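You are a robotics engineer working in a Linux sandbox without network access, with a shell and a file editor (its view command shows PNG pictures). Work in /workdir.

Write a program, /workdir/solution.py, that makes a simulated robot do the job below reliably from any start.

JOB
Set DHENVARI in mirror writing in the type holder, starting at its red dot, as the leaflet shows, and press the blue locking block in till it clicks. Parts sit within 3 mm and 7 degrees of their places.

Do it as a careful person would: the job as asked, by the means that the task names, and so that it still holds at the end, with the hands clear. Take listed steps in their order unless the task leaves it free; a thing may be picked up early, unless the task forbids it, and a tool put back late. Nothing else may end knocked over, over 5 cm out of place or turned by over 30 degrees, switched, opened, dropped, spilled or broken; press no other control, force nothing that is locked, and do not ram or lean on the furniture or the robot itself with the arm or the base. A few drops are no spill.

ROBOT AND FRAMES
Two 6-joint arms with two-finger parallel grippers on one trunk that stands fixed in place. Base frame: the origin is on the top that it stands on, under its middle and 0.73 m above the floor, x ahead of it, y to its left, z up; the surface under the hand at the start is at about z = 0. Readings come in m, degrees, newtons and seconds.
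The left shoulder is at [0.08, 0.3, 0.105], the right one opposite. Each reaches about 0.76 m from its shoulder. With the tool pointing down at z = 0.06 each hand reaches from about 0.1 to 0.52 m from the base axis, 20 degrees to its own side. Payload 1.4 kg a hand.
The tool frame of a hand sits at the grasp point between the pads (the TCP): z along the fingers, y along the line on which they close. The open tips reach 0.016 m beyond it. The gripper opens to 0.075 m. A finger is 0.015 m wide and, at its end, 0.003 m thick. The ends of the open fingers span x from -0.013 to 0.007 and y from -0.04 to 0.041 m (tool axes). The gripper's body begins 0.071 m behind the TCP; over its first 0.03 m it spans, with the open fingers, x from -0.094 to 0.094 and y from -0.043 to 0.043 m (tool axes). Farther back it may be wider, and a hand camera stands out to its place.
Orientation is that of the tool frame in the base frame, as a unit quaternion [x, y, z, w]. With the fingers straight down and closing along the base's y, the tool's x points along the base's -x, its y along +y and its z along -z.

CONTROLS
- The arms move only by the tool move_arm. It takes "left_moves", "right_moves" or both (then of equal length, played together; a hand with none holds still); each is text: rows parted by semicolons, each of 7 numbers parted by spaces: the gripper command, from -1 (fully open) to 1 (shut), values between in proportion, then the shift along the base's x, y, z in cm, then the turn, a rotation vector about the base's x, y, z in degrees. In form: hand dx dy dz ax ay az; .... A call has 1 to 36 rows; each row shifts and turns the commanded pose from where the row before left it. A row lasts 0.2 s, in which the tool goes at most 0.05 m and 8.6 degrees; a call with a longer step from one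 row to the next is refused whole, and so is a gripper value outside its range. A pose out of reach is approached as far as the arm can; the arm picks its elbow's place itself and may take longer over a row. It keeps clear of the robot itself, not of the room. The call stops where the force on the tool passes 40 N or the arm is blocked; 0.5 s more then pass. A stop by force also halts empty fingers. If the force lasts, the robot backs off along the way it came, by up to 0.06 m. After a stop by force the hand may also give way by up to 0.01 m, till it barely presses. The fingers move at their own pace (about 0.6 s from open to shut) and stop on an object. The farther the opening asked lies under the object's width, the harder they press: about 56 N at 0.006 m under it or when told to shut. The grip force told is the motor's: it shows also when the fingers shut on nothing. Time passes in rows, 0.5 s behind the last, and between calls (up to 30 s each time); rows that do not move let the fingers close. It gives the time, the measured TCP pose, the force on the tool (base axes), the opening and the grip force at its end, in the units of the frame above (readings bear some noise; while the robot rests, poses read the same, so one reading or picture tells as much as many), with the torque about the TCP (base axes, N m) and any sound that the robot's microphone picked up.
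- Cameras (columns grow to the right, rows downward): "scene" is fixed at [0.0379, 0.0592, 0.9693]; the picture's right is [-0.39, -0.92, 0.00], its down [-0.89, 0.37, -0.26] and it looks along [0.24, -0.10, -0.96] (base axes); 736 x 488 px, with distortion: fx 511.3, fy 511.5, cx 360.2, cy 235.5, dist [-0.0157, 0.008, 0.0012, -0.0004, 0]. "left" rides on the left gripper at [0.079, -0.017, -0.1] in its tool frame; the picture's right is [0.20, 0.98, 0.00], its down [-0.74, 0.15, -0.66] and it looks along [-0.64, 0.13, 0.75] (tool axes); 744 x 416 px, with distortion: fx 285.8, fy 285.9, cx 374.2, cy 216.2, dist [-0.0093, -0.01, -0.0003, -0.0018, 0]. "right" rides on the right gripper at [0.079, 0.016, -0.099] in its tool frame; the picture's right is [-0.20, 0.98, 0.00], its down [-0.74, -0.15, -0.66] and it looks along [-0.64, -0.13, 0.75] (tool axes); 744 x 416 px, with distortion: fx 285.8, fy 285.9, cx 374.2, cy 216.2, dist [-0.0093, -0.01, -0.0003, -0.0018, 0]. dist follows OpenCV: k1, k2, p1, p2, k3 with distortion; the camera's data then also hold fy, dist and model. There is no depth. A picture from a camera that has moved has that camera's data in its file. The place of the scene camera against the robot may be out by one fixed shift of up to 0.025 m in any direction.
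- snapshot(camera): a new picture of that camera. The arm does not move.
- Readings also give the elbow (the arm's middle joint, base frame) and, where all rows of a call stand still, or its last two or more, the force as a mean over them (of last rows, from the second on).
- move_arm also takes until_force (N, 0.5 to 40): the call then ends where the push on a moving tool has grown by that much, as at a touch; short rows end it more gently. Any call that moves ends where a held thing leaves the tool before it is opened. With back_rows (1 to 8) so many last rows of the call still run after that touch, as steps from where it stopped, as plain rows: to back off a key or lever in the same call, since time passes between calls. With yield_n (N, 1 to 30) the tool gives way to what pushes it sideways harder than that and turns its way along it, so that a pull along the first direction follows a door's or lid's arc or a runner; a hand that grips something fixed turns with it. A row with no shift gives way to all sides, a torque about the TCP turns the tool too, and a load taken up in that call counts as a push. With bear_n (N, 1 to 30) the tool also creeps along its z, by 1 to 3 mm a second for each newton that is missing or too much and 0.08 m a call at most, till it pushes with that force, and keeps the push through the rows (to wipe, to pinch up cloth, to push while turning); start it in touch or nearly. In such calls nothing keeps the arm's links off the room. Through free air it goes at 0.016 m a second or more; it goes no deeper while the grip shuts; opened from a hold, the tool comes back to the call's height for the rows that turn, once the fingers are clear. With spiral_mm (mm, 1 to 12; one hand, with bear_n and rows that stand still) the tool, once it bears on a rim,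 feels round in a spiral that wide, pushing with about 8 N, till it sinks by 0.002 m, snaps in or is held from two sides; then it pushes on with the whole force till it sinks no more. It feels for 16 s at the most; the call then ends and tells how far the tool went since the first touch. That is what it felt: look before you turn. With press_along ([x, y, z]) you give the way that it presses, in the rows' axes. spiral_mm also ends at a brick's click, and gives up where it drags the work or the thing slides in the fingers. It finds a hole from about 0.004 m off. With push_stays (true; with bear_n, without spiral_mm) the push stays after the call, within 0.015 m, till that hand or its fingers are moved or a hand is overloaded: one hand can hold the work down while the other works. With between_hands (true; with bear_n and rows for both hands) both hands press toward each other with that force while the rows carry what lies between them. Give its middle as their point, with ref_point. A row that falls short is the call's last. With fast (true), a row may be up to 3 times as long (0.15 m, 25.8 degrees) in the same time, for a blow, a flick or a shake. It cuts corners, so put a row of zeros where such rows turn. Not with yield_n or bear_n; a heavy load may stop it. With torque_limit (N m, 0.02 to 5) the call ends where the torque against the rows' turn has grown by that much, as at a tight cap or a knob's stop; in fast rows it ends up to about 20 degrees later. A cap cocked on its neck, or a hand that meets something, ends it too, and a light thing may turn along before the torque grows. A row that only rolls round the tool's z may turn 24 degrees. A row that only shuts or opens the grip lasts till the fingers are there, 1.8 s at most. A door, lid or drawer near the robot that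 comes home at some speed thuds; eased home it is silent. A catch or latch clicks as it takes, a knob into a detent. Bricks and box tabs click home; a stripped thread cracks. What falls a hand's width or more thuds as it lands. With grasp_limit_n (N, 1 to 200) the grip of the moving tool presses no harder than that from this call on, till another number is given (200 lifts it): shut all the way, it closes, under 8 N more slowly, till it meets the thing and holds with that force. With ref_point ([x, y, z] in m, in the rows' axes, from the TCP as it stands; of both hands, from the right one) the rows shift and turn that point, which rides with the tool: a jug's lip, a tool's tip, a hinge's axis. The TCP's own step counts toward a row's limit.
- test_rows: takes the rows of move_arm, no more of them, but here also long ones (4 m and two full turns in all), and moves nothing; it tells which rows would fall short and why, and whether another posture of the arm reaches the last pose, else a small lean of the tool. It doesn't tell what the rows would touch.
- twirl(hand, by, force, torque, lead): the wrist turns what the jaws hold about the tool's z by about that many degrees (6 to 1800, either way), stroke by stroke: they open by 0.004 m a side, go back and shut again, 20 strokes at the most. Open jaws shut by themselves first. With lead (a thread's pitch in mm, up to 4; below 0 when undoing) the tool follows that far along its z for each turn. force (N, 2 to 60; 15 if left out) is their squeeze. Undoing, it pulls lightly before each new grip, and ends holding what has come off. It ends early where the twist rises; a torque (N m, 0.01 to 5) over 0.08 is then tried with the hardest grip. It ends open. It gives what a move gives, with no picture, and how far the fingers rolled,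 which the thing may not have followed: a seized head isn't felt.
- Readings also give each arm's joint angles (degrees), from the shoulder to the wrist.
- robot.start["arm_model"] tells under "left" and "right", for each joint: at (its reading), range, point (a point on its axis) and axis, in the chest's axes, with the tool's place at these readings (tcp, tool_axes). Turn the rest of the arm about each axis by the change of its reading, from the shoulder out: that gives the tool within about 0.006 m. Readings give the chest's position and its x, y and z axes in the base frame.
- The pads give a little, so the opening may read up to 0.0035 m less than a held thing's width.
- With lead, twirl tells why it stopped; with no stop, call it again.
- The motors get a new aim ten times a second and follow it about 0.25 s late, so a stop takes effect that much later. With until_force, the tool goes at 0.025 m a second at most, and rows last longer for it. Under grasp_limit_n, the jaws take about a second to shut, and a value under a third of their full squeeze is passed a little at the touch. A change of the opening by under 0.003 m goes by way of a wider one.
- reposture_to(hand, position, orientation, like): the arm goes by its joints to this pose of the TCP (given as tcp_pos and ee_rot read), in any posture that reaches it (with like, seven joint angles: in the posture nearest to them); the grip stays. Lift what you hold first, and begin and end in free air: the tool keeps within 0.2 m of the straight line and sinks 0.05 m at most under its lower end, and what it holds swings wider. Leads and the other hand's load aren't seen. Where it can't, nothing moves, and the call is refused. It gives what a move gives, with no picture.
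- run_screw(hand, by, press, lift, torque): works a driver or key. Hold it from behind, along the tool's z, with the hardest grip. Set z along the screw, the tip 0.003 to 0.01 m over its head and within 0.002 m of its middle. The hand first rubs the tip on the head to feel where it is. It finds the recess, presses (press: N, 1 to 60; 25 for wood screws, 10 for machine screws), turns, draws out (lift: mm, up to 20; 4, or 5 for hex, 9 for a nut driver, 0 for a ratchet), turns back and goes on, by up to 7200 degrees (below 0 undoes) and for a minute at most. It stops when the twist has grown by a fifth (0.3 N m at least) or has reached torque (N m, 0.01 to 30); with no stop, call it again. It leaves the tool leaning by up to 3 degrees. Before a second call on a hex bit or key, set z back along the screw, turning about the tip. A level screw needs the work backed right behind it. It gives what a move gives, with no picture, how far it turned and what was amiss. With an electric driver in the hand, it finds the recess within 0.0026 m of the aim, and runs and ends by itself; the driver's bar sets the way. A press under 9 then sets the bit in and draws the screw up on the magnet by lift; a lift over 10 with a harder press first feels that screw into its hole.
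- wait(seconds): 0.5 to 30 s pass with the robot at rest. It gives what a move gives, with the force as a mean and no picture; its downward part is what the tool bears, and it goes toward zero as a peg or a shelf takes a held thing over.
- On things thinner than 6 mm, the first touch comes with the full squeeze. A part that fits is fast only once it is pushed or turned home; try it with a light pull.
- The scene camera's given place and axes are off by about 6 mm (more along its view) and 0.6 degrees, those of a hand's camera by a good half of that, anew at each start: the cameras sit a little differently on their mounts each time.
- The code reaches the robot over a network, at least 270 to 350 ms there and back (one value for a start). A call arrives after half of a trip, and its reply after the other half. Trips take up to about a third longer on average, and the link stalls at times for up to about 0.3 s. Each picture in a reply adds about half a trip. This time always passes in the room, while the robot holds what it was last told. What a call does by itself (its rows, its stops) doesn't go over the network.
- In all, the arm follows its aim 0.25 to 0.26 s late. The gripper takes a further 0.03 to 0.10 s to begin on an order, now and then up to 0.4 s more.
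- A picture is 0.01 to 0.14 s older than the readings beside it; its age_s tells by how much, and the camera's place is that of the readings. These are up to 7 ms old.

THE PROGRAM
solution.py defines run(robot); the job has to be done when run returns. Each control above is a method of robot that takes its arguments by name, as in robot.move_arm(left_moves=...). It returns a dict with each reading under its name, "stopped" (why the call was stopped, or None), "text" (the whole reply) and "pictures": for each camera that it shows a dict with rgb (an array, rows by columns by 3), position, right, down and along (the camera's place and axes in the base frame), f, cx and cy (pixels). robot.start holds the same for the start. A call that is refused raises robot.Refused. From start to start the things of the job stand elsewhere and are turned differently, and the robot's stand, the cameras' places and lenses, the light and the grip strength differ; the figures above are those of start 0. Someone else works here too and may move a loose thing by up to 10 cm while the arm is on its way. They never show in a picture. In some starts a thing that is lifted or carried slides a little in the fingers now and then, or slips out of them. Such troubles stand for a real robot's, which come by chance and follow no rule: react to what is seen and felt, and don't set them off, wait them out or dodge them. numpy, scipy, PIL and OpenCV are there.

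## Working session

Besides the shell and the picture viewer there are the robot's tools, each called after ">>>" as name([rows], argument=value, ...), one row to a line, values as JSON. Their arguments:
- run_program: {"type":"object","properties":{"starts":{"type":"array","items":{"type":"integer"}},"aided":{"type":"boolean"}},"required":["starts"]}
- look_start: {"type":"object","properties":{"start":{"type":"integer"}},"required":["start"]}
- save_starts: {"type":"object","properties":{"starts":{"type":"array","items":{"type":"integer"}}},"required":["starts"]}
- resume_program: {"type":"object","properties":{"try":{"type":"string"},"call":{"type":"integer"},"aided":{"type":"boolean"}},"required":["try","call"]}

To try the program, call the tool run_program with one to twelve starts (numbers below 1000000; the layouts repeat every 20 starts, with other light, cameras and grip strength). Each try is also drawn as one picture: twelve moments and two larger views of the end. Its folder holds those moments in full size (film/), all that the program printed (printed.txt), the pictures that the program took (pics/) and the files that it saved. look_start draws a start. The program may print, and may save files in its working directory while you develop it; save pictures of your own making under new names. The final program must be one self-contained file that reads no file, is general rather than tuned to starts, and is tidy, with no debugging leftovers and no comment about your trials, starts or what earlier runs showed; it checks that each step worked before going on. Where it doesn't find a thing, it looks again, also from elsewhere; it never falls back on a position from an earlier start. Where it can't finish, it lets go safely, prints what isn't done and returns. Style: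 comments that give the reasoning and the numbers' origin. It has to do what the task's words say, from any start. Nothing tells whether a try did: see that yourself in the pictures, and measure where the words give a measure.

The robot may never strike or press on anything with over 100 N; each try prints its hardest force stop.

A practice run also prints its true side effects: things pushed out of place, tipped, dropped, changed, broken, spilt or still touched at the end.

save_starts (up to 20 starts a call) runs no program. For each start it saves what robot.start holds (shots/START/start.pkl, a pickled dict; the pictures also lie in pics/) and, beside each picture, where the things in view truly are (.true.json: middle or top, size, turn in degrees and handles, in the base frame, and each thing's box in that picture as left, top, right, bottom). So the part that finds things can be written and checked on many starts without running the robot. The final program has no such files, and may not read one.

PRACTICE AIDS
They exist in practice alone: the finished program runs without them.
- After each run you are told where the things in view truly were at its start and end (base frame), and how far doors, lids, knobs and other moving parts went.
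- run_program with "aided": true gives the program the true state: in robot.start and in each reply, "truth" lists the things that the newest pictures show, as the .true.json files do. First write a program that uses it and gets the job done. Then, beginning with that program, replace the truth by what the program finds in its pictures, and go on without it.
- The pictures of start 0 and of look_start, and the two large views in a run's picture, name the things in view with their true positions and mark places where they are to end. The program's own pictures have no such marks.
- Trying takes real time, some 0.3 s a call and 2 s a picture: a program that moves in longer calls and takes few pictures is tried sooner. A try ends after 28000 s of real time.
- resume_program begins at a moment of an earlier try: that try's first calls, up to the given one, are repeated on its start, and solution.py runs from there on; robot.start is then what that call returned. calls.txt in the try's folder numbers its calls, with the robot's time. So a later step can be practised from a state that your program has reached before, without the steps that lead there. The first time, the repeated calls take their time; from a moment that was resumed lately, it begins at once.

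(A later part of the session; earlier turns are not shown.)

>>> run_program(starts=[60,61,62,63,64,65,66,68,70,72,76,77])

```text
start 60: the program ran to its end; ended at 1640 s after 636 calls; force stops 0; side effects: none; picture: runs/015_start60/film.png
truly, at the start (base frame, m): letter d slug middle [0.362, 0.147, 0.024], turned 37.0 degrees; letter h slug middle [0.418, 0.313, 0.024], turned 100.0 degrees; letter e slug middle [0.194, 0.063, 0.01], turned 145.0 degrees; letter n slug middle [0.349, -0.223, 0.024], turned -136.0 degrees; letter v slug middle [0.227, 0.14, 0.024], turned -51.0 degrees; letter a slug middle [0.425, 0.227, 0.024], turned -21.0 degrees; letter r slug middle [0.384, -0.281, 0.024], turned -158.0 degrees; letter i slug middle [0.199, -0.129, 0.012], turned -27.0 degrees; locking block middle [0.329, -0.153, 0.023], turned 34.0 degrees; letter o slug middle [0.368, -0.19, 0.024], turned -90.0 degrees; letter s slug middle [0.288, -0.145, 0.024], turned -96.0 degrees; blue t-shirt middle [0.605, -0.392, 0.044]; orange polishing cloth middle [0.566, 0.451, 0.021]; type kit board middle [0.343, 0.005, 0.018], turned -90.0 degrees; type holder middle [0.348, 0.005, 0.023], turned -90.0 degrees; leaflet middle [0.609, -0.046, 0.133], turned -84.0 degrees
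truly, at the end (base frame, m): letter d slug middle [0.303, -0.052, 0.036], turned -90.0 degrees; letter h slug middle [0.303, -0.038, 0.036], turned 90.0 degrees; letter e slug middle [0.303, -0.024, 0.036], turned -90.0 degrees; letter n slug middle [0.303, -0.01, 0.036], turned -90.0 degrees; letter v slug middle [0.303, 0.005, 0.036], turned -90.0 degrees; letter a slug middle [0.303, 0.02, 0.036], turned -90.0 degrees; letter r slug middle [0.303, 0.035, 0.036], turned -90.0 degrees; letter i slug middle [0.303, 0.045, 0.036], turned 90.0 degrees; locking block middle [0.303, 0.06, 0.035], turned -90.0 degrees; letter o slug middle [0.365, -0.194, 0.024], turned -77.0 degrees; orange polishing cloth middle [0.566, 0.451, 0.021]; letter s slug middle [0.288, -0.145, 0.024], turned -96.0 degrees; blue t-shirt middle [0.605, -0.392, 0.044]
D: the left arm was stopped: stopped in row 9 (left hand): the held thing left the tool; the commanded pose is now the measured one
H: the left arm was stopped: stopped in row 10 (left hand): the held thing left the tool; the commanded pose is now the measured one
V: the left arm was stopped: stopped in row 10 (left hand): the held thing left the tool; the commanded pose is now the measured one
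block: the right arm was stopped: stopped in row 9 (right hand): the held thing left the tool; the commanded pose is now the measured one
block: the right arm was stopped: stopped in row 9 (right hand): the held thing left the tool; the commanded pose is now the measured one
block: it did not click
block: it did not click
DHENVARI is set, and the block has clicked in.

start 61: the program ran to its end; ended at 722 s after 309 calls; force stops 0; side effects: none; picture: runs/015_start61/film.png
truly, at the start (base frame, m): letter d slug middle [0.258, 0.256, 0.024], turned -44.0 degrees; letter h slug middle [0.369, 0.345, 0.024], turned 40.0 degrees; letter e slug middle [0.222, 0.18, 0.024], turned -105.0 degrees; letter n slug middle [0.186, 0.093, 0.01], turned 94.0 degrees; letter v slug middle [0.445, -0.236, 0.024], turned 169.0 degrees; letter a slug middle [0.428, 0.207, 0.024], turned -15.0 degrees; letter r slug middle [0.403, -0.241, 0.024], turned 34.0 degrees; letter i slug middle [0.302, 0.299, 0.024], turned -70.0 degrees; locking block middle [0.242, -0.226, 0.023], turned 140.0 degrees; letter o slug middle [0.368, -0.19, 0.024], turned -90.0 degrees; letter s slug middle [0.288, -0.145, 0.024], turned -96.0 degrees; blue t-shirt middle [0.605, -0.392, 0.044]; orange polishing cloth middle [0.566, 0.451, 0.021]; type kit board middle [0.343, 0.005, 0.018], turned -90.0 degrees; type holder middle [0.348, 0.005, 0.023], turned -90.0 degrees; leaflet middle [0.62, 0.051, 0.133], turned -88.0 degrees
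truly, at the end (base frame, m): letter d slug middle [0.303, -0.052, 0.036], turned -90.0 degrees; letter h slug middle [0.303, -0.038, 0.036], turned -90.0 degrees; letter e slug middle [0.303, -0.024, 0.036], turned -90.0 degrees; letter n slug middle [0.303, -0.01, 0.036], turned -90.0 degrees; letter v slug middle [0.303, 0.005, 0.036], turned -90.0 degrees; letter a slug middle [0.303, 0.02, 0.036], turned -90.0 degrees; letter r slug middle [0.303, 0.035, 0.036], turned -90.0 degrees; letter i slug middle [0.303, 0.046, 0.036], turned 90.0 degrees; locking block middle [0.303, 0.06, 0.035], turned -90.0 degrees; orange polishing cloth middle [0.566, 0.451, 0.021]; letter o slug middle [0.368, -0.19, 0.024], turned -90.0 degrees; letter s slug middle [0.288, -0.145, 0.024], turned -96.0 degrees; blue t-shirt middle [0.605, -0.392, 0.044]
DHENVARI is set, and the block has clicked in.

start 62: the program ran to its end; ended at 1708 s after 471 calls; force stops 0; side effects: none; picture: runs/015_start62/film.png
truly, at the start (base frame, m): letter d slug middle [0.187, 0.341, 0.007], turned -15.0 degrees; letter h slug middle [0.379, 0.422, 0.024], turned -56.0 degrees; letter e slug middle [0.226, 0.201, 0.024], turned 92.0 degrees; letter n slug middle [0.258, -0.082, 0.024], turned 97.0 degrees; letter v slug middle [0.411, -0.169, 0.024], turned -7.0 degrees; letter a slug middle [0.244, 0.289, 0.024], turned 177.0 degrees; letter r slug middle [0.19, -0.173, 0.012], turned -12.0 degrees; letter i slug middle [0.224, -0.004, 0.024], turned -59.0 degrees; locking block middle [0.439, -0.033, 0.023], turned -86.0 degrees; type kit board middle [0.343, 0.105, 0.018], turned -90.0 degrees; blue t-shirt middle [0.605, -0.292, 0.044]; type holder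 middle [0.348, 0.105, 0.023], turned -90.0 degrees; letter o slug middle [0.368, -0.09, 0.024], turned -90.0 degrees; leaflet middle [0.622, 0.18, 0.133], turned -89.0 degrees; letter s slug middle [0.288, -0.045, 0.024], turned -96.0 degrees; orange polishing cloth middle [0.566, 0.551, 0.021]
truly, at the end (base frame, m): letter d slug middle [0.136, 0.283, 0.007], turned -87.0 degrees; letter h slug middle [0.379, 0.422, 0.024], turned -56.0 degrees; letter e slug middle [0.226, 0.201, 0.024], turned 92.0 degrees; letter n slug middle [0.258, -0.082, 0.024], turned 97.0 degrees; letter v slug middle [0.411, -0.169, 0.024], turned -7.0 degrees; letter a slug middle [0.244, 0.289, 0.024], turned 177.0 degrees; letter r slug middle [0.19, -0.173, 0.012], turned -12.0 degrees; letter i slug middle [0.224, -0.004, 0.024], turned -59.0 degrees; locking block middle [0.439, -0.033, 0.023], turned -86.0 degrees; orange polishing cloth middle [0.566, 0.551, 0.021]; type holder middle [0.348, 0.105, 0.023], turned -90.0 degrees; type kit board middle [0.343, 0.105, 0.018], turned -90.0 degrees; blue t-shirt middle [0.605, -0.292, 0.044]; letter o slug middle [0.368, -0.09, 0.024], turned -90.0 degrees; letter s slug middle [0.288, -0.045, 0.024], turned -96.0 degrees; leaflet middle [0.622, 0.18, 0.133], turned -89.0 degrees
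D: it does not show where it was
D: there is no way to get hold of it
D: there is no way to get hold of it
D: there is no way to get hold of it
D: there is no way to get hold of it
D: there is no way to get hold of it
D: there is no way to get hold of it
D: there is no way to get hold of it
D: there is no way to get hold of it
D: there is no way to get hold of it
D: there is no way to get hold of it
D: there is no way to get hold of it
D: there is no way to get hold of it
D: there is no way to get hold of it
D: there is no way to get hold of it
D: there is no way to get hold of it
D: there is no way to get hold of it
D: there is no way to get hold of it
D: there is no way to get hold of it
D: there is no way to get hold of it
D: there is no way to get hold of it
D: there is no way to get hold of it
D: there is no way to get hold of it
D: there is no way to get hold of it
D: there is no way to get hold of it
D: there is no way to get hold of it
D: there is no way to get hold of it
D: there is no way to get hold of it
D: there is no way to get hold of it
D: there is no way to get hold of it
D: there is no way to get hold of it
D: there is no way to get hold of it
D: there is no way to get hold of it
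D: there is no way to get hold of it
D: there is no way to get hold of it
D: there is no way to get hold of it
D: there is no way to get hold of it
D: there is no way to get hold of it
D: there is no way to get hold of it
D: there is no way to get hold of it
Not done: still to be set are D, H, E, N, V, A, R, I, block

start 63: the program ran to its end; ended at 711 s after 311 calls; force stops 0; side effects: none; picture: runs/015_start63/film.png
truly, at the start (base frame, m): letter d slug middle [0.2, 0.144, 0.012], turned -49.0 degrees; letter h slug middle [0.424, 0.299, 0.024], turned 156.0 degrees; letter e slug middle [0.428, 0.254, 0.024], turned -108.0 degrees; letter n slug middle [0.192, 0.199, 0.012], turned 11.0 degrees; letter v slug middle [0.251, -0.065, 0.024], turned -102.0 degrees; letter a slug middle [0.399, 0.43, 0.024], turned -35.0 degrees; letter r slug middle [0.257, -0.229, 0.024], turned 67.0 degrees; letter i slug middle [0.408, -0.053, 0.024], turned -178.0 degrees; locking block middle [0.181, -0.091, 0.01], turned -81.0 degrees; type kit board middle [0.343, 0.105, 0.018], turned -90.0 degrees; blue t-shirt middle [0.605, -0.292, 0.044]; type holder middle [0.348, 0.105, 0.023], turned -90.0 degrees; letter o slug middle [0.368, -0.09, 0.024], turned -90.0 degrees; letter s slug middle [0.288, -0.045, 0.024], turned -96.0 degrees; leaflet middle [0.609, 0.082, 0.133], turned -91.0 degrees; orange polishing cloth middle [0.566, 0.551, 0.021]
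truly, at the end (base frame, m): letter d slug middle [0.303, 0.047, 0.036], turned -90.0 degrees; letter h slug middle [0.303, 0.062, 0.036], turned 90.0 degrees; letter e slug middle [0.303, 0.076, 0.036], turned -90.0 degrees; letter n slug middle [0.303, 0.09, 0.036], turned -90.0 degrees; letter v slug middle [0.303, 0.105, 0.036], turned -90.0 degrees; letter a slug middle [0.303, 0.12, 0.036], turned -90.0 degrees; letter r slug middle [0.303, 0.135, 0.036], turned -90.0 degrees; letter i slug middle [0.303, 0.145, 0.036], turned 90.0 degrees; locking block middle [0.303, 0.16, 0.035], turned 90.0 degrees; orange polishing cloth middle [0.566, 0.551, 0.021]; blue t-shirt middle [0.605, -0.292, 0.044]; type holder middle [0.348, 0.105, 0.023], turned -90.0 degrees; type kit board middle [0.343, 0.105, 0.018], turned -90.0 degrees; letter o slug middle [0.368, -0.09, 0.024], turned -90.0 degrees; letter s slug middle [0.288, -0.045, 0.024], turned -96.0 degrees
D: it does not show where it was
DHENVARI is set, and the block has clicked in.

start 64: the program ran to its end; ended at 715 s after 316 calls; force stops 0; side effects: none; picture: runs/015_start64/film.png
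truly, at the start (base frame, m): letter d slug middle [0.221, 0.225, 0.024], turned 18.0 degrees; letter h slug middle [0.286, 0.223, 0.024], turned -90.0 degrees; letter e slug middle [0.458, -0.031, 0.024], turned -176.0 degrees; letter n slug middle [0.332, 0.28, 0.024], turned -20.0 degrees; letter v slug middle [0.26, -0.248, 0.024], turned 75.0 degrees; letter a slug middle [0.378, 0.324, 0.024], turned -46.0 degrees; letter r slug middle [0.419, -0.19, 0.024], turned 164.0 degrees; letter i slug middle [0.227, 0.052, 0.024], turned -70.0 degrees; locking block middle [0.417, -0.081, 0.023], turned -138.0 degrees; blue t-shirt middle [0.605, -0.292, 0.044]; type kit board middle [0.343, 0.105, 0.018], turned -90.0 degrees; letter o slug middle [0.368, -0.09, 0.024], turned -90.0 degrees; type holder middle [0.348, 0.105, 0.023], turned -90.0 degrees; letter s slug middle [0.288, -0.045, 0.024], turned -96.0 degrees; orange polishing cloth middle [0.566, 0.551, 0.021]; leaflet middle [0.6, 0.04, 0.133], turned -88.0 degrees
truly, at the end (base frame, m): letter d slug middle [0.303, 0.048, 0.036], turned -90.0 degrees; letter h slug middle [0.303, 0.062, 0.036], turned 90.0 degrees; letter e slug middle [0.303, 0.076, 0.036], turned -90.0 degrees; letter n slug middle [0.303, 0.09, 0.036], turned -90.0 degrees; letter v slug middle [0.303, 0.105, 0.036], turned -90.0 degrees; letter a slug middle [0.303, 0.12, 0.036], turned -90.0 degrees; letter r slug middle [0.303, 0.135, 0.036], turned -90.0 degrees; letter i slug middle [0.303, 0.145, 0.036], turned -90.0 degrees; locking block middle [0.303, 0.16, 0.035], turned -90.0 degrees; orange polishing cloth middle [0.566, 0.551, 0.021]; type holder middle [0.348, 0.105, 0.023], turned -90.0 degrees; type kit board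 middle [0.343, 0.105, 0.018], turned -90.0 degrees; blue t-shirt middle [0.605, -0.292, 0.044]; letter o slug middle [0.368, -0.09, 0.024], turned -90.0 degrees; letter s slug middle [0.288, -0.045, 0.024], turned -96.0 degrees
R: the right arm was stopped: stopped in row 9 (right hand): the held thing left the tool; the commanded pose is now the measured one
DHENVARI is set, and the block has clicked in.

start 65: the program ran to its end; ended at 739 s after 302 calls; force stops 0; side effects: none; picture: runs/015_start65/film.png
truly, at the start (base frame, m): letter d slug middle [0.248, 0.432, 0.024], turned 27.0 degrees; letter h slug middle [0.254, 0.38, 0.024], turned -56.0 degrees; letter e slug middle [0.408, 0.333, 0.024], turned 27.0 degrees; letter n slug middle [0.441, 0.27, 0.024], turned -99.0 degrees; letter v slug middle [0.289, -0.13, 0.024], turned 12.0 degrees; letter a slug middle [0.326, 0.434, 0.024], turned 16.0 degrees; letter r slug middle [0.391, -0.004, 0.024], turned -46.0 degrees; letter i slug middle [0.224, 0.129, 0.024], turned 54.0 degrees; locking block middle [0.293, -0.199, 0.023], turned -139.0 degrees; blue t-shirt middle [0.605, -0.242, 0.044]; letter o slug middle [0.368, -0.04, 0.024], turned -90.0 degrees; letter s slug middle [0.288, 0.005, 0.024], turned -96.0 degrees; type holder middle [0.348, 0.155, 0.023], turned -90.0 degrees; orange polishing cloth middle [0.566, 0.601, 0.021]; type kit board middle [0.343, 0.155, 0.018], turned -90.0 degrees
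truly, at the end (base frame, m): letter d slug middle [0.303, 0.097, 0.036], turned -90.0 degrees; letter h slug middle [0.303, 0.112, 0.036], turned -90.0 degrees; letter e slug middle [0.303, 0.126, 0.036], turned -90.0 degrees; letter n slug middle [0.303, 0.14, 0.036], turned 90.0 degrees; letter v slug middle [0.303, 0.155, 0.036], turned -90.0 degrees; letter a slug middle [0.303, 0.17, 0.036], turned -90.0 degrees; letter r slug middle [0.304, 0.184, 0.036], turned -90.0 degrees; letter i slug middle [0.303, 0.195, 0.036], turned -90.0 degrees; locking block middle [0.303, 0.21, 0.035], turned 90.0 degrees; orange polishing cloth middle [0.566, 0.601, 0.021]; type holder middle [0.348, 0.154, 0.023], turned -90.0 degrees; type kit board middle [0.343, 0.155, 0.018], turned -90.0 degrees; leaflet middle [0.597, 0.224, 0.133], turned -88.0 degrees; blue t-shirt middle [0.605, -0.242, 0.044]; letter o slug middle [0.368, -0.04, 0.024], turned -90.0 degrees
H: the left arm was stopped: stopped in row 9 (left hand): the held thing left the tool; the commanded pose is now the measured one
E: it does not show where it was
DHENVARI is set, and the block has clicked in.

start 66: the program ran to its end; ended at 895 s after 360 calls; force stops 0; side effects: none; picture: runs/015_start66/film.png
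truly, at the start (base frame, m): letter d slug middle [0.217, 0.294, 0.024], turned 34.0 degrees; letter h slug middle [0.181, 0.103, 0.01], turned 66.0 degrees; letter e slug middle [0.382, 0.318, 0.024], turned -88.0 degrees; letter n slug middle [0.42, -0.145, 0.024], turned 39.0 degrees; letter v slug middle [0.19, 0.006, 0.012], turned 37.0 degrees; letter a slug middle [0.27, 0.22, 0.024], turned 24.0 degrees; letter r slug middle [0.255, -0.276, 0.024], turned -25.0 degrees; letter i slug middle [0.179, -0.059, 0.004], turned -21.0 degrees; locking block middle [0.415, -0.318, 0.023], turned -1.0 degrees; letter o slug middle [0.368, -0.19, 0.024], turned -90.0 degrees; letter s slug middle [0.288, -0.145, 0.024], turned -96.0 degrees; blue t-shirt middle [0.605, -0.392, 0.044]; orange polishing cloth middle [0.566, 0.451, 0.021]; type kit board middle [0.343, 0.005, 0.018], turned -90.0 degrees; type holder middle [0.348, 0.005, 0.023], turned -90.0 degrees; leaflet middle [0.622, 0.03, 0.133], turned -86.0 degrees
truly, at the end (base frame, m): letter d slug middle [0.303, -0.052, 0.036], turned -90.0 degrees; letter h slug middle [0.303, -0.038, 0.036], turned -90.0 degrees; letter e slug middle [0.303, -0.024, 0.036], turned -90.0 degrees; letter n slug middle [0.303, -0.01, 0.036], turned 90.0 degrees; letter v slug middle [0.303, 0.005, 0.036], turned -90.0 degrees; letter a slug middle [0.303, 0.02, 0.036], turned -90.0 degrees; letter r slug middle [0.303, 0.035, 0.036], turned -90.0 degrees; letter i slug middle [0.303, 0.045, 0.036], turned -90.0 degrees; locking block middle [0.303, 0.06, 0.035], turned 90.0 degrees; letter o slug middle [0.368, -0.19, 0.024], turned -90.0 degrees; orange polishing cloth middle [0.566, 0.451, 0.021]; letter s slug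 middle [0.288, -0.145, 0.024], turned -96.0 degrees; blue t-shirt middle [0.605, -0.392, 0.044]
N: the right arm was stopped: stopped in row 8 (right hand): the held thing left the tool; the commanded pose is now the measured one
DHENVARI is set, and the block has clicked in.

start 68: the program ran to its end; ended at 647 s after 298 calls; force stops 0; side effects: none; picture: runs/015_start68/film.png
truly, at the start (base frame, m): letter d slug middle [0.344, 0.372, 0.024], turned -73.0 degrees; letter h slug middle [0.218, 0.274, 0.024], turned -170.0 degrees; letter e slug middle [0.224, 0.01, 0.024], turned -6.0 degrees; letter n slug middle [0.352, -0.116, 0.024], turned -45.0 degrees; letter v slug middle [0.397, -0.183, 0.024], turned -72.0 degrees; letter a slug middle [0.336, 0.476, 0.024], turned 4.0 degrees; letter r slug middle [0.397, -0.148, 0.024], turned -121.0 degrees; letter i slug middle [0.259, 0.405, 0.024], turned -17.0 degrees; locking block middle [0.297, -0.159, 0.023], turned 165.0 degrees; type kit board middle [0.343, 0.155, 0.018], turned -90.0 degrees; type holder middle [0.348, 0.155, 0.023], turned -90.0 degrees; leaflet middle [0.602, 0.231, 0.133], turned -91.0 degrees; blue t-shirt middle [0.605, -0.242, 0.044]; letter o slug middle [0.368, -0.04, 0.024], turned -90.0 degrees; letter s slug middle [0.288, 0.005, 0.024], turned -96.0 degrees; orange polishing cloth middle [0.566, 0.601, 0.021]
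truly, at the end (base frame, m): letter d slug middle [0.303, 0.097, 0.036], turned -90.0 degrees; letter h slug middle [0.303, 0.112, 0.036], turned 90.0 degrees; letter e slug middle [0.303, 0.126, 0.036], turned -90.0 degrees; letter n slug middle [0.303, 0.14, 0.036], turned 90.0 degrees; letter v slug middle [0.303, 0.155, 0.036], turned -90.0 degrees; letter a slug middle [0.303, 0.17, 0.036], turned -90.0 degrees; letter r slug middle [0.303, 0.184, 0.036], turned -90.0 degrees; letter i slug middle [0.303, 0.195, 0.036], turned 90.0 degrees; locking block middle [0.303, 0.21, 0.035], turned 90.0 degrees; type holder middle [0.348, 0.154, 0.023], turned -90.0 degrees; type kit board middle [0.343, 0.155, 0.018], turned -90.0 degrees; orange polishing cloth middle [0.566, 0.601, 0.021]; leaflet middle [0.602, 0.231, 0.133], turned -91.0 degrees; blue t-shirt middle [0.605, -0.242, 0.044]
block: it did not click
DHENVARI is set, and the block has clicked in.

start 70: the program ran to its end; ended at 789 s after 331 calls; force stops 0; side effects: none; picture: runs/015_start70/film.png
truly, at the start (base frame, m): letter d slug middle [0.226, 0.249, 0.024], turned -50.0 degrees; letter h slug middle [0.222, 0.168, 0.024], turned -53.0 degrees; letter e slug middle [0.357, -0.149, 0.024], turned 17.0 degrees; letter n slug middle [0.351, 0.179, 0.024], turned -64.0 degrees; letter v slug middle [0.322, -0.132, 0.024], turned -153.0 degrees; letter a slug middle [0.222, 0.213, 0.024], turned -158.0 degrees; letter r slug middle [0.185, -0.201, 0.007], turned -79.0 degrees; letter i slug middle [0.387, 0.319, 0.024], turned -158.0 degrees; locking block middle [0.34, -0.271, 0.023], turned 141.0 degrees; letter o slug middle [0.368, -0.19, 0.024],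 turned -90.0 degrees; letter s slug middle [0.288, -0.145, 0.024], turned -96.0 degrees; blue t-shirt middle [0.605, -0.392, 0.044]; orange polishing cloth middle [0.566, 0.451, 0.021]; leaflet middle [0.613, 0.091, 0.133], turned -93.0 degrees; type kit board middle [0.343, 0.005, 0.018], turned -90.0 degrees; type holder middle [0.348, 0.005, 0.023], turned -90.0 degrees
truly, at the end (base frame, m): letter d slug middle [0.303, -0.052, 0.036], turned -90.0 degrees; letter h slug middle [0.303, -0.038, 0.036], turned -90.0 degrees; letter e slug middle [0.303, -0.024, 0.036], turned -90.0 degrees; letter n slug middle [0.303, -0.01, 0.036], turned -90.0 degrees; letter v slug middle [0.303, 0.005, 0.036], turned -90.0 degrees; letter a slug middle [0.303, 0.02, 0.036], turned -90.0 degrees; letter r slug middle [0.303, 0.035, 0.036], turned -90.0 degrees; letter i slug middle [0.303, 0.045, 0.036], turned 90.0 degrees; locking block middle [0.303, 0.06, 0.035], turned -90.0 degrees; orange polishing cloth middle [0.566, 0.451, 0.021]; letter o slug middle [0.368, -0.19, 0.024], turned -90.0 degrees; letter s slug middle [0.288, -0.145, 0.024], turned -96.0 degrees; blue t-shirt middle [0.605, -0.392, 0.044]
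R: the right arm was stopped: stopped in row 10 (right hand): the held thing left the tool; the commanded pose is now the measured one
DHENVARI is set, and the block has clicked in.

start 72: the program ran to its end; ended at 660 s after 286 calls; force stops 0; side effects: none; picture: runs/015_start72/film.png
truly, at the start (base frame, m): letter d slug middle [0.404, -0.034, 0.024], turned 85.0 degrees; letter h slug middle [0.452, 0.364, 0.024], turned 137.0 degrees; letter e slug middle [0.25, 0.231, 0.024], turned -43.0 degrees; letter n slug middle [0.237, 0.124, 0.024], turned -155.0 degrees; letter v slug middle [0.339, -0.132, 0.024], turned -108.0 degrees; letter a slug middle [0.322, 0.317, 0.024], turned -86.0 degrees; letter r slug middle [0.192, 0.113, 0.012], turned 102.0 degrees; letter i slug middle [0.406, 0.319, 0.024], turned -91.0 degrees; locking block middle [0.449, -0.06, 0.023], turned 178.0 degrees; type kit board middle [0.343, 0.105, 0.018], turned -90.0 degrees; blue t-shirt middle [0.605, -0.292, 0.044]; type holder middle [0.348, 0.105, 0.023], turned -90.0 degrees; letter o slug middle [0.368, -0.09, 0.024], turned -90.0 degrees; letter s slug middle [0.288, -0.045, 0.024], turned -96.0 degrees; leaflet middle [0.59, 0.051, 0.133], turned -91.0 degrees; orange polishing cloth middle [0.566, 0.551, 0.021]
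truly, at the end (base frame, m): letter d slug middle [0.303, 0.047, 0.036], turned -90.0 degrees; letter h slug middle [0.303, 0.062, 0.036], turned 90.0 degrees; letter e slug middle [0.303, 0.076, 0.036], turned -90.0 degrees; letter n slug middle [0.303, 0.09, 0.036], turned -90.0 degrees; letter v slug middle [0.303, 0.105, 0.036], turned -90.0 degrees; letter a slug middle [0.303, 0.12, 0.036], turned -90.0 degrees; letter r slug middle [0.303, 0.135, 0.036], turned -90.0 degrees; letter i slug middle [0.303, 0.145, 0.036], turned -90.0 degrees; locking block middle [0.303, 0.16, 0.035], turned -90.0 degrees; orange polishing cloth middle [0.566, 0.551, 0.021]; type holder middle [0.348, 0.105, 0.023], turned -90.0 degrees; type kit board middle [0.343, 0.105, 0.018], turned -90.0 degrees; blue t-shirt middle [0.605, -0.292, 0.044]; letter o slug middle [0.368, -0.09, 0.024], turned -90.0 degrees; letter s slug middle [0.288, -0.045, 0.024], turned -96.0 degrees
D: it does not show where it was
I: it does not show where it was
block: the fingers do not get round it
DHENVARI is set, and the block has clicked in.

start 76: the program ran to its end; ended at 876 s after 347 calls; force stops 0; side effects: none; picture: runs/015_start76/film.png
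truly, at the start (base frame, m): letter d slug middle [0.217, 0.161, 0.024], turned -149.0 degrees; letter h slug middle [0.435, 0.396, 0.024], turned -25.0 degrees; letter e slug middle [0.174, 0.021, 0.006], turned 83.0 degrees; letter n slug middle [0.315, -0.177, 0.024], turned 103.0 degrees; letter v slug middle [0.444, -0.033, 0.024], turned -127.0 degrees; letter a slug middle [0.391, 0.413, 0.024], turned -13.0 degrees; letter r slug middle [0.246, -0.091, 0.024], turned -67.0 degrees; letter i slug middle [0.446, 0.216, 0.024], turned 176.0 degrees; locking block middle [0.196, -0.177, 0.01], turned -79.0 degrees; type kit board middle [0.343, 0.105, 0.018], turned -90.0 degrees; blue t-shirt middle [0.605, -0.292, 0.044]; type holder middle [0.348, 0.105, 0.023], turned -90.0 degrees; letter o slug middle [0.368, -0.09, 0.024], turned -90.0 degrees; letter s slug middle [0.288, -0.045, 0.024], turned -96.0 degrees; orange polishing cloth middle [0.566, 0.551, 0.021]; leaflet middle [0.601, 0.03, 0.133], turned -93.0 degrees
truly, at the end (base frame, m): letter d slug middle [0.303, 0.047, 0.036], turned -90.0 degrees; letter h slug middle [0.303, 0.062, 0.036], turned -90.0 degrees; letter e slug middle [0.303, 0.076, 0.036], turned -90.0 degrees; letter n slug middle [0.303, 0.09, 0.036], turned -90.0 degrees; letter v slug middle [0.303, 0.105, 0.036], turned -90.0 degrees; letter a slug middle [0.303, 0.12, 0.036], turned -90.0 degrees; letter r slug middle [0.303, 0.135, 0.036], turned -90.0 degrees; letter i slug middle [0.303, 0.145, 0.036], turned 90.0 degrees; locking block middle [0.303, 0.16, 0.035], turned 90.0 degrees; orange polishing cloth middle [0.566, 0.551, 0.021]; type holder middle [0.348, 0.105, 0.023], turned -90.0 degrees; blue t-shirt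 middle [0.605, -0.292, 0.044]; type kit board middle [0.343, 0.105, 0.018], turned -90.0 degrees; letter o slug middle [0.368, -0.09, 0.024], turned -90.0 degrees; letter s slug middle [0.288, -0.045, 0.024], turned -96.0 degrees
V: the fingers do not get round it
DHENVARI is set, and the block has clicked in.

start 77: the program ran to its end; ended at 1107 s after 426 calls; force stops 0; side effects: none; picture: runs/015_start77/film.png
truly, at the start (base frame, m): letter d slug middle [0.348, 0.328, 0.024], turned -112.0 degrees; letter h slug middle [0.176, 0.119, 0.008], turned -130.0 degrees; letter e slug middle [0.191, 0.202, 0.006], turned -21.0 degrees; letter n slug middle [0.258, 0.151, 0.024], turned 158.0 degrees; letter v slug middle [0.255, -0.296, 0.024], turned 0.0 degrees; letter a slug middle [0.194, 0.048, 0.012], turned 114.0 degrees; letter r slug middle [0.388, -0.274, 0.024], turned 133.0 degrees; letter i slug middle [0.305, 0.208, 0.024], turned 158.0 degrees; locking block middle [0.285, -0.295, 0.023], turned 97.0 degrees; letter o slug middle [0.368, -0.19, 0.024], turned -90.0 degrees; blue t-shirt middle [0.605, -0.392, 0.044]; orange polishing cloth middle [0.566, 0.451, 0.021]; type kit board middle [0.343, 0.005, 0.018], turned -90.0 degrees; type holder middle [0.348, 0.005, 0.023], turned -90.0 degrees; leaflet middle [0.605, -0.019, 0.133], turned -89.0 degrees
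truly, at the end (base frame, m): letter d slug middle [0.303, -0.052, 0.036], turned -90.0 degrees; letter h slug middle [0.303, -0.038, 0.036], turned -90.0 degrees; letter e slug middle [0.303, -0.024, 0.036], turned -90.0 degrees; letter n slug middle [0.303, -0.01, 0.036], turned 90.0 degrees; letter v slug middle [0.303, 0.005, 0.036], turned -90.0 degrees; letter a slug middle [0.303, 0.02, 0.036], turned -90.0 degrees; letter r slug middle [0.303, 0.035, 0.036], turned -90.0 degrees; letter i slug middle [0.303, 0.045, 0.036], turned 90.0 degrees; locking block middle [0.303, 0.06, 0.035], turned -90.0 degrees; letter o slug middle [0.368, -0.19, 0.024], turned -90.0 degrees; orange polishing cloth middle [0.566, 0.451, 0.021]; letter s slug middle [0.288, -0.145, 0.024], turned -96.0 degrees; blue t-shirt middle [0.605, -0.392, 0.044]
N: the left arm was stopped: stopped in row 9 (left hand): the held thing left the tool; the commanded pose is now the measured one
DHENVARI is set, and the block has clicked in.
```

View /workdir/runs/015_start62/film.png

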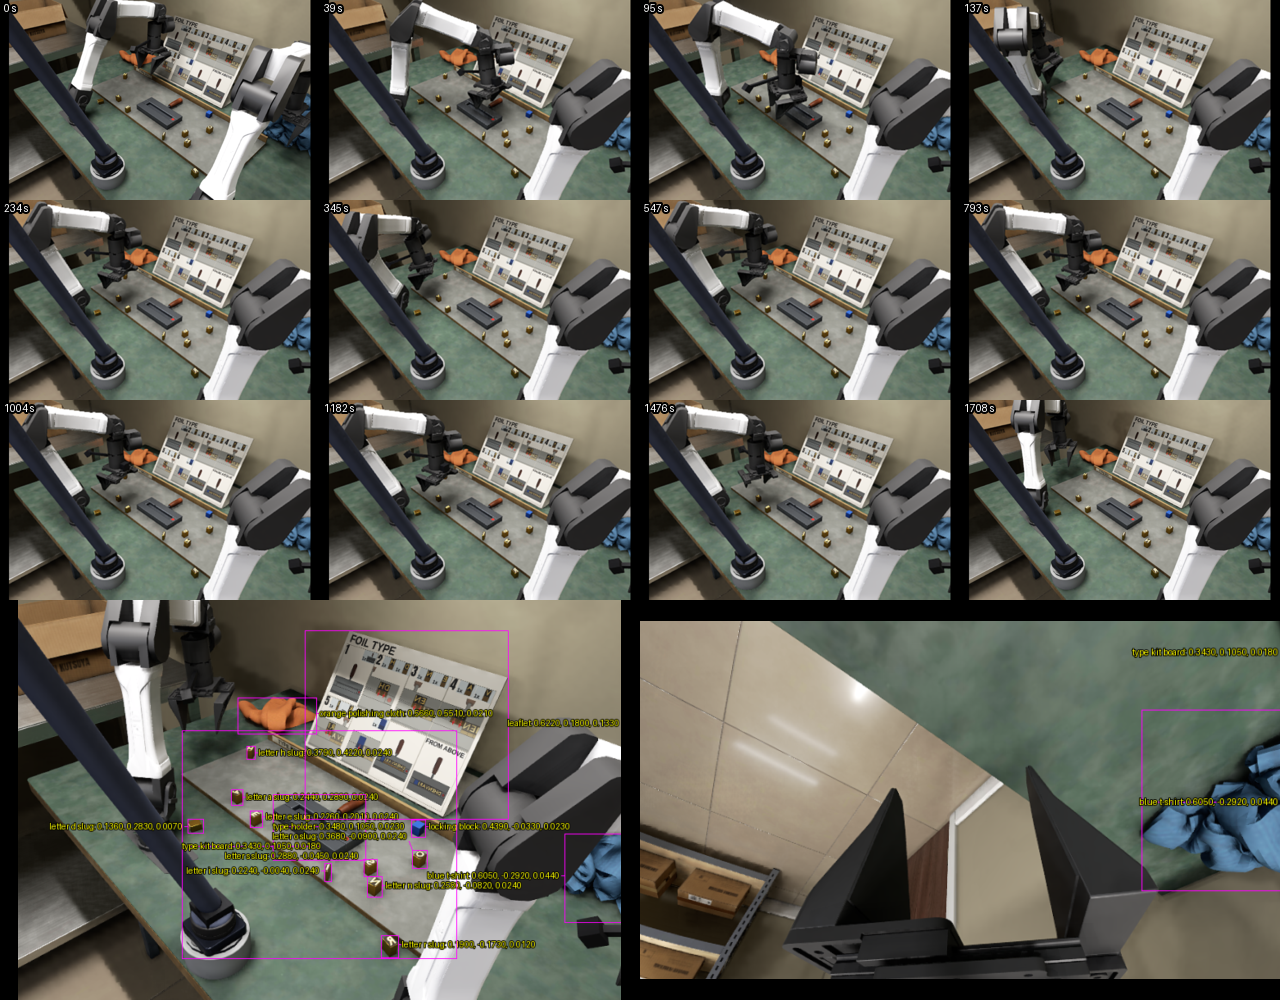

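View /workdir/runs/015_start60/film.png

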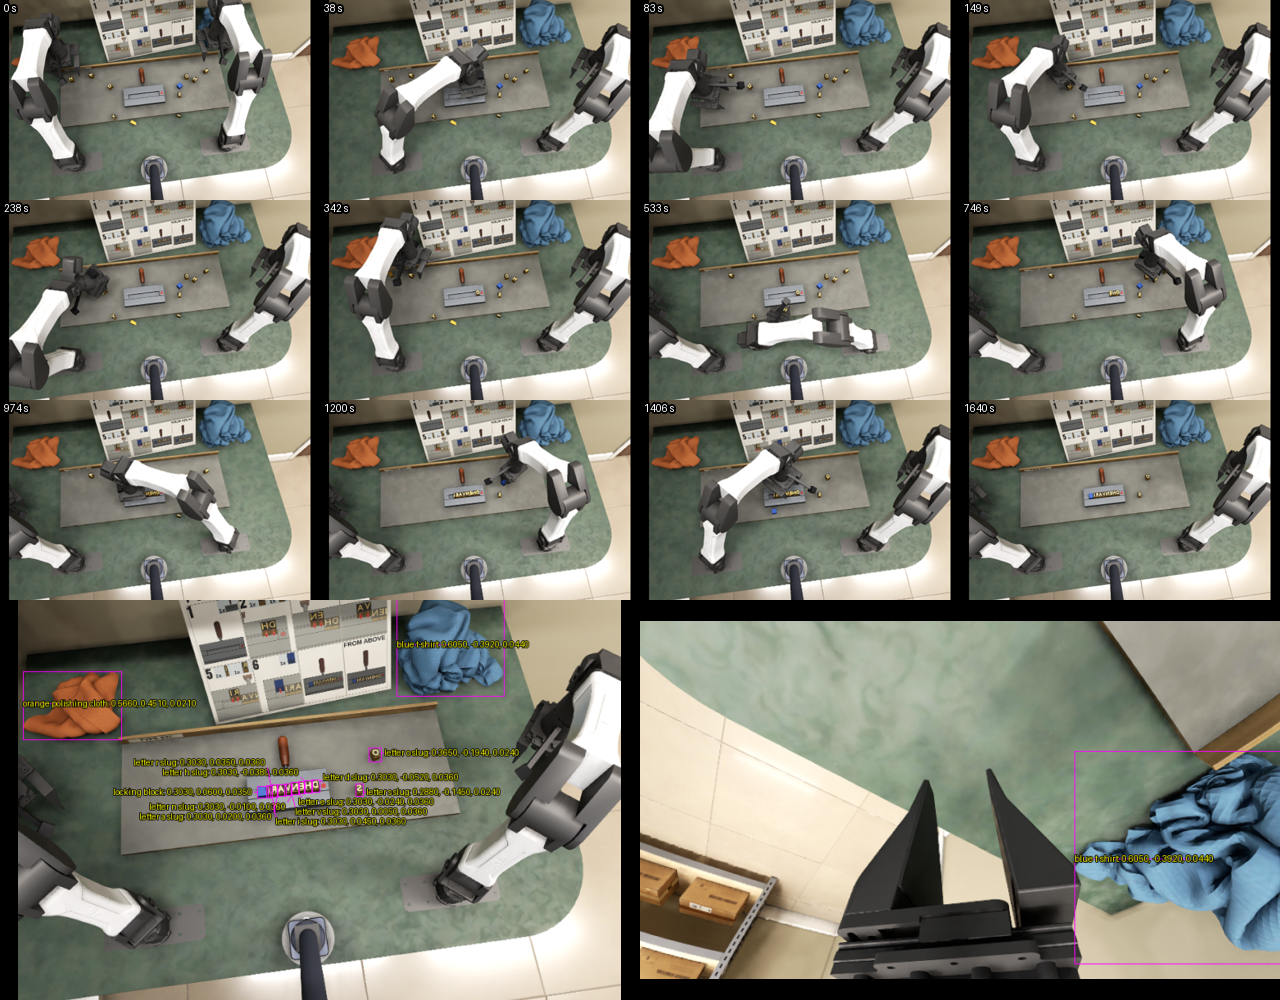

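```bash
cd /workdir; cat src/e_plan.py
```

```text
# ------------------------------------------------------------------------------- planning
FULLY_OPEN = 75 * MM
HOVER = 66 * MM                           # height of the lowest point in transit: 18 mm over the set type
PAD = np.array([-1.5, 0, 9]) * MM         # middle of the pads' gripping end, in tool axes
SHALLOW_TIPS = HOLDER_TOP - SLOT_FLOOR + 3 * MM   # tips this high on a part stay clear of the holder
STEEPEST = 42 * DEG                       # beyond this tilt the gripper's body would meet the table
TYPE_AXES = rot_z(-90 * DEG)              # letters stand up toward the handle
SPOTS = np.array([(x, y * 0.05, 0) for x in (-0.125, -0.065, -0.02, 0.025, 0.07) for y in range(-6, 7)])


def finger_section(z):
    """A finger's extent in x and its thickness at this z of the tool."""
    return [np.interp(-z, -FINGER_SECTIONS[:, 0], column) for column in FINGER_SECTIONS.T[1:]]


def gripper_points():
    """Points on the shut gripper (tool axes), the side each opens to, and the room each needs."""
    rows = []
    for z in np.array([16, 12, 8, 4, 0, -5, -11, -18, -26, -35, -44, -54, -66]) * MM:
        x0, x1, thick = finger_section(z)
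        count = min(int((x1 - x0) / (4.5 * MM)) + 2, 7)
        rows += [(x, side * y, z, side, max(-z, 0) / 15)
                 for x in np.linspace(x0, x1, count) for y in (0, thick) for side in (-1, 1)]
    # Out of the cameras' sight, each finger has a heel that is the first to meet the table.
    rows += [(x * MM, side * y * MM, z * MM, side, 3 * MM) for x, z in ((-96, -52), (-72, -42))
             for y in (0, 14, 27) for side in (-1, 1)]
    across = np.linspace(-46, 46, 7) * MM
    rows += [(x * MM, y, -68 * MM, 0, 4 * MM) for x in (-94, -75, -55, -30, 5) for y in across]
    rows += [(x * MM, y, z * MM, 0, 4 * MM) for x, z in ((94, -85), (62, -80), (100, -110), (-94, -105), (-90, -170))
             for y in across]
    rows = np.array(rows)
    return rows[:, :3], rows[:, 3:4] * (0, 0.5, 0), rows[:, 4]


GRIPPER_POINTS, GRIPPER_SIDES, GRIPPER_ROOM = gripper_points()
PAD_OUTLINE = np.array([(x, 0, z) for z in np.arange(-15, 17) * MM for x in finger_section(z)[:2]])


def lowest_point(R, held=None):
    """Height of the lowest point of the gripper and its load over the TCP."""
    points = GRIPPER_POINTS if held is None else np.vstack([GRIPPER_POINTS, held.corners()])
    return (points @ R[2]).min()


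def lowest_fingertip(R):
    return (GRIPPER_POINTS[GRIPPER_POINTS[:, 2] > 0] @ R[2]).min()


def hovering(tool, held=None):
    """The pose over this one at the height of transit."""
    return Pose((*tool.p[:2], HOVER - lowest_point(tool.R, held)), tool.R)


class Room:
    """Boxes that the gripper must keep out of; their sizes include the room to be left."""

    def __init__(self, robot_frame, parts):
        def upright(x, y, top, room):
            return Pose((np.mean(x), np.mean(y), 0)), np.array([np.ptp(x), np.ptp(y), 2 * top]) / 2 + room

        boxes = [upright((-1, 1), (-1, 1), 0, 1 * MM),
                 upright(BOARD_X, (-BOARD_HALF_Y, BOARD_HALF_Y), BOARD_TOP, 1.4 * MM),
                 upright(*np.outer(HOLDER_HALF, (-1, 1)), SLOT_FLOOR, 1.4 * MM),
                 upright(HANDLE_X, (-HANDLE_HALF_Y, HANDLE_HALF_Y), HOLDER_TOP, 2 * MM),
                 upright((RAIL_X, BOARD_X[1]), (-BOARD_HALF_Y, BOARD_HALF_Y), RAIL_TOP, 2 * MM),
                 # The leaflet leans back by 27 degrees from behind the rail; cloths lie beside it.
                 (Pose((BOARD_X[1], 0, 0), rot([0, 25 * DEG, 0])) * Pose((0.5, 0, 0)), (0.5, 1, 1))]
        (outer_x, outer_y), (inner_x, inner_y) = HOLDER_HALF, SLOT_HALF
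        for side in (-1, 1):   # the holder's four walls round the slot
            boxes += [upright((side * inner_x, side * outer_x), (-outer_y, outer_y), HOLDER_TOP, 1.4 * MM),
                      upright((-outer_x, outer_x), (side * inner_y, side * outer_y), HOLDER_TOP, 1.4 * MM)]
        # The scene camera's mast and the arms' own feet.
        boxes += [(robot_frame * Pose(place), (half, half, 0.3))
                  for place, half in (((0.015, 0, 0), 0.052), ((0.05, 0.3, 0), 0.065), ((0.05, -0.3, 0), 0.065))]
        boxes += [(part.pose, part.kind.size / 2 + 2.5 * MM) for part in parts]
        self.parts = list(parts)
        self.centres = np.array([pose.p for pose, _ in boxes])
        self.axes = np.array([pose.R for pose, _ in boxes])
        self.halves = np.array([half for _, half in boxes])

    def distances(self, points):
        """Each point's distance from the nearest box (negative inside one)."""
        beyond = np.abs((points - self.centres[:, None]) @ self.axes) - self.halves[:, None]
        return (norm(np.maximum(beyond, 0)) + np.minimum(beyond.max(-1), 0)).min(0)

    def clearance(self, tool, jaws):
        """The least distance of the gripper from the boxes, at this pose and opening."""
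        return (self.distances(tool.apply(GRIPPER_POINTS + jaws * GRIPPER_SIDES)) - GRIPPER_ROOM).min()

    def free_spots(self):
        """Level places to put a part down on, well apart from the other parts."""
        spots = SPOTS + ground(SPOTS)[:, None] * UP
        ring = np.array([rot_z(step * 45 * DEG)[:, 0] for step in range(8)]) * 22 * MM
        level = (ground(spots[:, None] + ring) == spots[:, 2:]).all(1) & (spots[:, 2] <= BOARD_TOP)
        return [spot for spot in spots[level] if all(norm((part.pose.p - spot)[:2]) > 45 * MM for part in self.parts)]


class Grasp:
    """One way for an arm to hold a part."""

    def __init__(self, arm, part, tool, tilt):
        self.arm, self.tool, self.tilt = arm, tool, tilt
        self.held = Part(part.kind, tool.inverse() * part.pose)
        self.axis = np.argmax(np.abs(self.held.pose.R[1]))   # the part's axis that the jaws close along
        self.width = part.kind.size[self.axis]
        self.span = np.ptp(self.held.corners()[:, 1])        # more than the width if the grasp is skew
        self.jaws = self.span + 14 * MM                      # 7 mm a side allow for the arm's errors
        self.for_slot = self.axis == 1 and part.upright() and abs(tilt) < 35 * DEG
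        self.goal = None   # the (spot, yaw, tilt) to put the part down with; None for the slot
        self.lean = 1      # toward which of the slot's walls the part will lean

    @classmethod
    def square(cls, arm, part, axis, side, tilt):
        """The grasp with the jaws along one of the part's level axes."""
        kind, pose = part.kind, part.pose
        closing = side * pose.R[:, axis]
        R = pointing_down(np.arctan2(-closing[0], closing[1]), tilt)
        foot, p = pose.p[2] - half_height(kind, pose.R), pose.p - R @ PAD
        p[2] = max(p[2], foot + 2.5 * MM - lowest_fingertip(R))
        if cls(arm, part, Pose(p, R), tilt).for_slot:
            # No finger may stand out beyond the side (+x) that is to meet the slug before it.
            p[2] = foot + SHALLOW_TIPS - lowest_fingertip(R)
            fingers = PAD_OUTLINE @ R.T + p - pose.p
            fingers = fingers[fingers[:, 2] < foot + 24.5 * MM - pose.p[2]] @ pose.R[:, 0]
            beyond = fingers.max() - kind.size[0] / 2 + (2 if kind is BLOCK else 0.5) * MM
            p -= np.clip(beyond, 0, kind.size[0] / 2 + 2 * MM) * pose.R[:, 0]   # but the pads must stay on it
        return cls(arm, part, Pose(p, R), tilt)

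    def toward(self, goal):
        """The same grasp for putting the part down with this goal."""
        other = copy.copy(self)
        other.goal = goal
        return other

    def style(self):
        """What tells this grasp from the others of the same part."""
        return (self.arm.hand, self.held.kind.name, *np.round(self.held.pose.R.ravel(), 1))

    def trouble(self, room, tool, spare):
        """The cost of having the part at this tool pose and the opening to use, or None if it cannot be done."""
        margin = self.arm.margin(tool)
        if margin < spare or self.arm.margin(hovering(tool, self.held)) < spare:
            return None
        for play, cost in ((14 * MM, 0), (8 * MM, 3)):
            if room.clearance(tool, self.span + play) > 0:
                return cost + max(1 - margin / (12 * DEG), 0), self.span + play
        return None

    def reaches_slot(self, place):
        """Whether the arm can go through all of the seating; chooses the side to lean to."""
        def margin(lean):
            # The outermost poses of Typesetter.seat, and the way in and out.
            poses = [seating_pose(self.held, place, *step) for step in
                     ((-3 * lean, 8, 0, 6 * lean), (14 * lean, 8, -2, 6 * lean), (0, 8, 0, 0, 3), (0, -14, 0, 0, 3),
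                      (0, 0, -30), (0, -3, 0, 0, 1.5))]
            return min(self.arm.margin(pose) for pose in poses + [hovering(poses[0], self.held), hovering(poses[-1])])

        if not self.for_slot:
            return False
        self.lean = 1 if margin(1) > min(margin(-1), 10 * DEG) else -1
        return margin(self.lean) > 4 * DEG


def seating_pose(held, place, x, y, z, across=0.0, along=0.0):
    """The tool's pose with the part's foot so many mm from its place, its top leaning by degrees to +x and +y."""
    foot = Pose(-held.kind.size[2] / 2 * UP)
    R = rot(np.array([-along, across, 0]) * DEG) @ TYPE_AXES
    return Pose(place + foot.p + np.array([x, y, z]) * MM, R) * (held.pose * foot).inverse()


def put_pose(held, spot, yaw, tilt):
    """The tool's pose that has the held part on the spot."""
    R = pointing_down(yaw, tilt)
    return Pose(spot + half_height(held.kind, R @ held.pose.R) * UP - R @ held.pose.p, R)


def plan_move(arms, room, part, place, failed):
    """The first move on the best way to get a part into the slot at place (None: just face up).

    A hand rolls only 236 degrees, and each arm reaches only some of the slot, so a part may
    have to be put down and taken anew. A lying part is stood up by taking it with the hand
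    tilted one way and putting it down tilted the other. Returns the grasp, or None if there is
    no way. Grasps count as the more awkward the more often their style is listed in failed."""
    queue, order, done = [], itertools.count(), set()
    kind, spots = part.kind, room.free_spots()

    # The cheapest way is found by Dijkstra's search over three steps: rest, take and put.
    def push(cost, step, *arguments):
        heapq.heappush(queue, (cost, next(order), step, arguments))

    def rest(cost, pose, first):
        if place is None and pose.R[2, 2] > 0.9:
            return first
        for arm, axis, side, tilt in itertools.product(arms, range(3), (1, -1), (0, 14, -14, 27, -27, 41, -41)):
            if abs(pose.R[2, axis]) < 0.5:
                push(cost + abs(tilt) / 14, take, pose, (arm, axis, side, tilt * DEG), first)

    def take(cost, pose, choice, first):
        arm, axis, side, tilt = choice
        key = (arm.hand, axis, side, tilt, *np.round(pose.R[2]))
        if key in done:
            return None
        grasp = Grasp.square(arm, Part(kind, pose), axis, side, tilt)
        trouble = grasp.trouble(room, grasp.tool, (8 if first else 4) * DEG)
        if trouble:
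            done.add(key)
            cost, grasp.jaws = cost + trouble[0] + 4 * failed.count(grasp.style()) ** 2, trouble[1]
            if place is not None and grasp.reaches_slot(place):
                push(cost, lambda _: first or grasp)
            # Every further move is one more chance to drop the part, so it counts the most.
            tilts = [tilt] + ([tilt - np.sign(tilt) * 90 * DEG] if abs(tilt) > 35 * DEG else [])
            for spot, step, new_tilt in itertools.product(spots, range(12), tilts):
                way = norm(spot - pose.p) + norm(spot[:2] - (-0.05, 0))
                push(cost + 10 + 3 * way, put, grasp, (spot, step * 30 * DEG, new_tilt), first)

    def put(cost, grasp, goal, first):
        spot, yaw, tilt = goal
        pose = put_pose(grasp.held, spot, yaw, tilt) * grasp.held.pose
        key = (*spot, *np.round(pose.R.ravel(), 1))
        # A part let go a few degrees short of upright drops onto its foot.
        goal = (spot, yaw, np.clip(tilt, -STEEPEST, STEEPEST))
        trouble = key not in done and grasp.trouble(room, put_pose(grasp.held, *goal), 8 * DEG)
        if trouble:
            done.add(key)
            push(cost + trouble[0], rest, pose, first or grasp.toward(goal))

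    for turn in range(1 + kind.symmetric):
        push(0, rest, part.pose * Pose(R=rot_z(turn * np.pi)), None)
    while queue and queue[0][0] < 70:   # some four moves
        cost, _, step, arguments = heapq.heappop(queue)
        result = step(cost, *arguments)
        if result:
            return result
    return None


def plan_aside(room, grasp, near):
    """The nearest free place for a held part, the same way up as it was taken: (spot, yaw, tilt), or None."""
    for spot in sorted(room.free_spots(), key=lambda spot: norm(spot - near) + norm(spot[:2] - (-0.05, 0)) / 2):
        goals = [(spot, step * 30 * DEG, grasp.tilt) for step in range(12)]
        troubles = [grasp.trouble(room, put_pose(grasp.held, *goal), 8 * DEG) or (np.inf,) for goal in goals]
        if min(troubles)[0] < 1:
            return goals[troubles.index(min(troubles))]
    return None


def plan_rescue(arms, room, part, failed):
    """Gets a part out of the way or out of a tight corner with any grasp at all, even a skew one."""
    points = part.corners()
    flattest = part.pose.R[:, np.argmin(np.abs(part.pose.R[2]))]
    options = []
    # How many mm the tips reach below the part's top, and at what cost. A leaning part is pointed at the top.
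    depths = {17: 0, 13: 0.6, 9: 1.5} if part.leaning() else {10: 0, 5: 1.7}
    tilts = (0, -14, 14, -27, 27, -38)
    for arm, step, tilt, aside, depth in itertools.product(arms, range(36), tilts, (0, -4, 4), depths):
        R = pointing_down(np.arctan2(flattest[1], flattest[0]) + step * 10 * DEG, tilt * DEG)
        tool = Pose(part.pose.p - R @ PAD + np.cross(R[:, 1], UP) * aside * MM, R)
        tool.p[2] = max(points[:, 2].max() - depth * MM, points[:, 2].min() + 2.5 * MM) - lowest_fingertip(R)
        grasp = Grasp(arm, part, tool, tilt * DEG)
        skew = np.arccos(min(abs(grasp.held.pose.R[1, grasp.axis]), 1)) / DEG
        if min(arm.margin(tool), arm.margin(hovering(tool, grasp.held))) > 4 * DEG:
            grasp.jaws = grasp.span + 7 * MM
            free = min(room.clearance(tool, grasp.jaws) / MM, 2)
            if free > -2:
                cost = skew / 25 + abs(aside) / 5 + abs(tilt) / 100 + depths[depth] + failed.count(grasp.style()) - free
                options.append((cost, grasp))
    for _, grasp in sorted(options, key=lambda option: option[0])[:10]:
        goal = plan_aside(room, grasp, part.pose.p)
        if goal:
            return grasp.toward(goal)
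    return None
```

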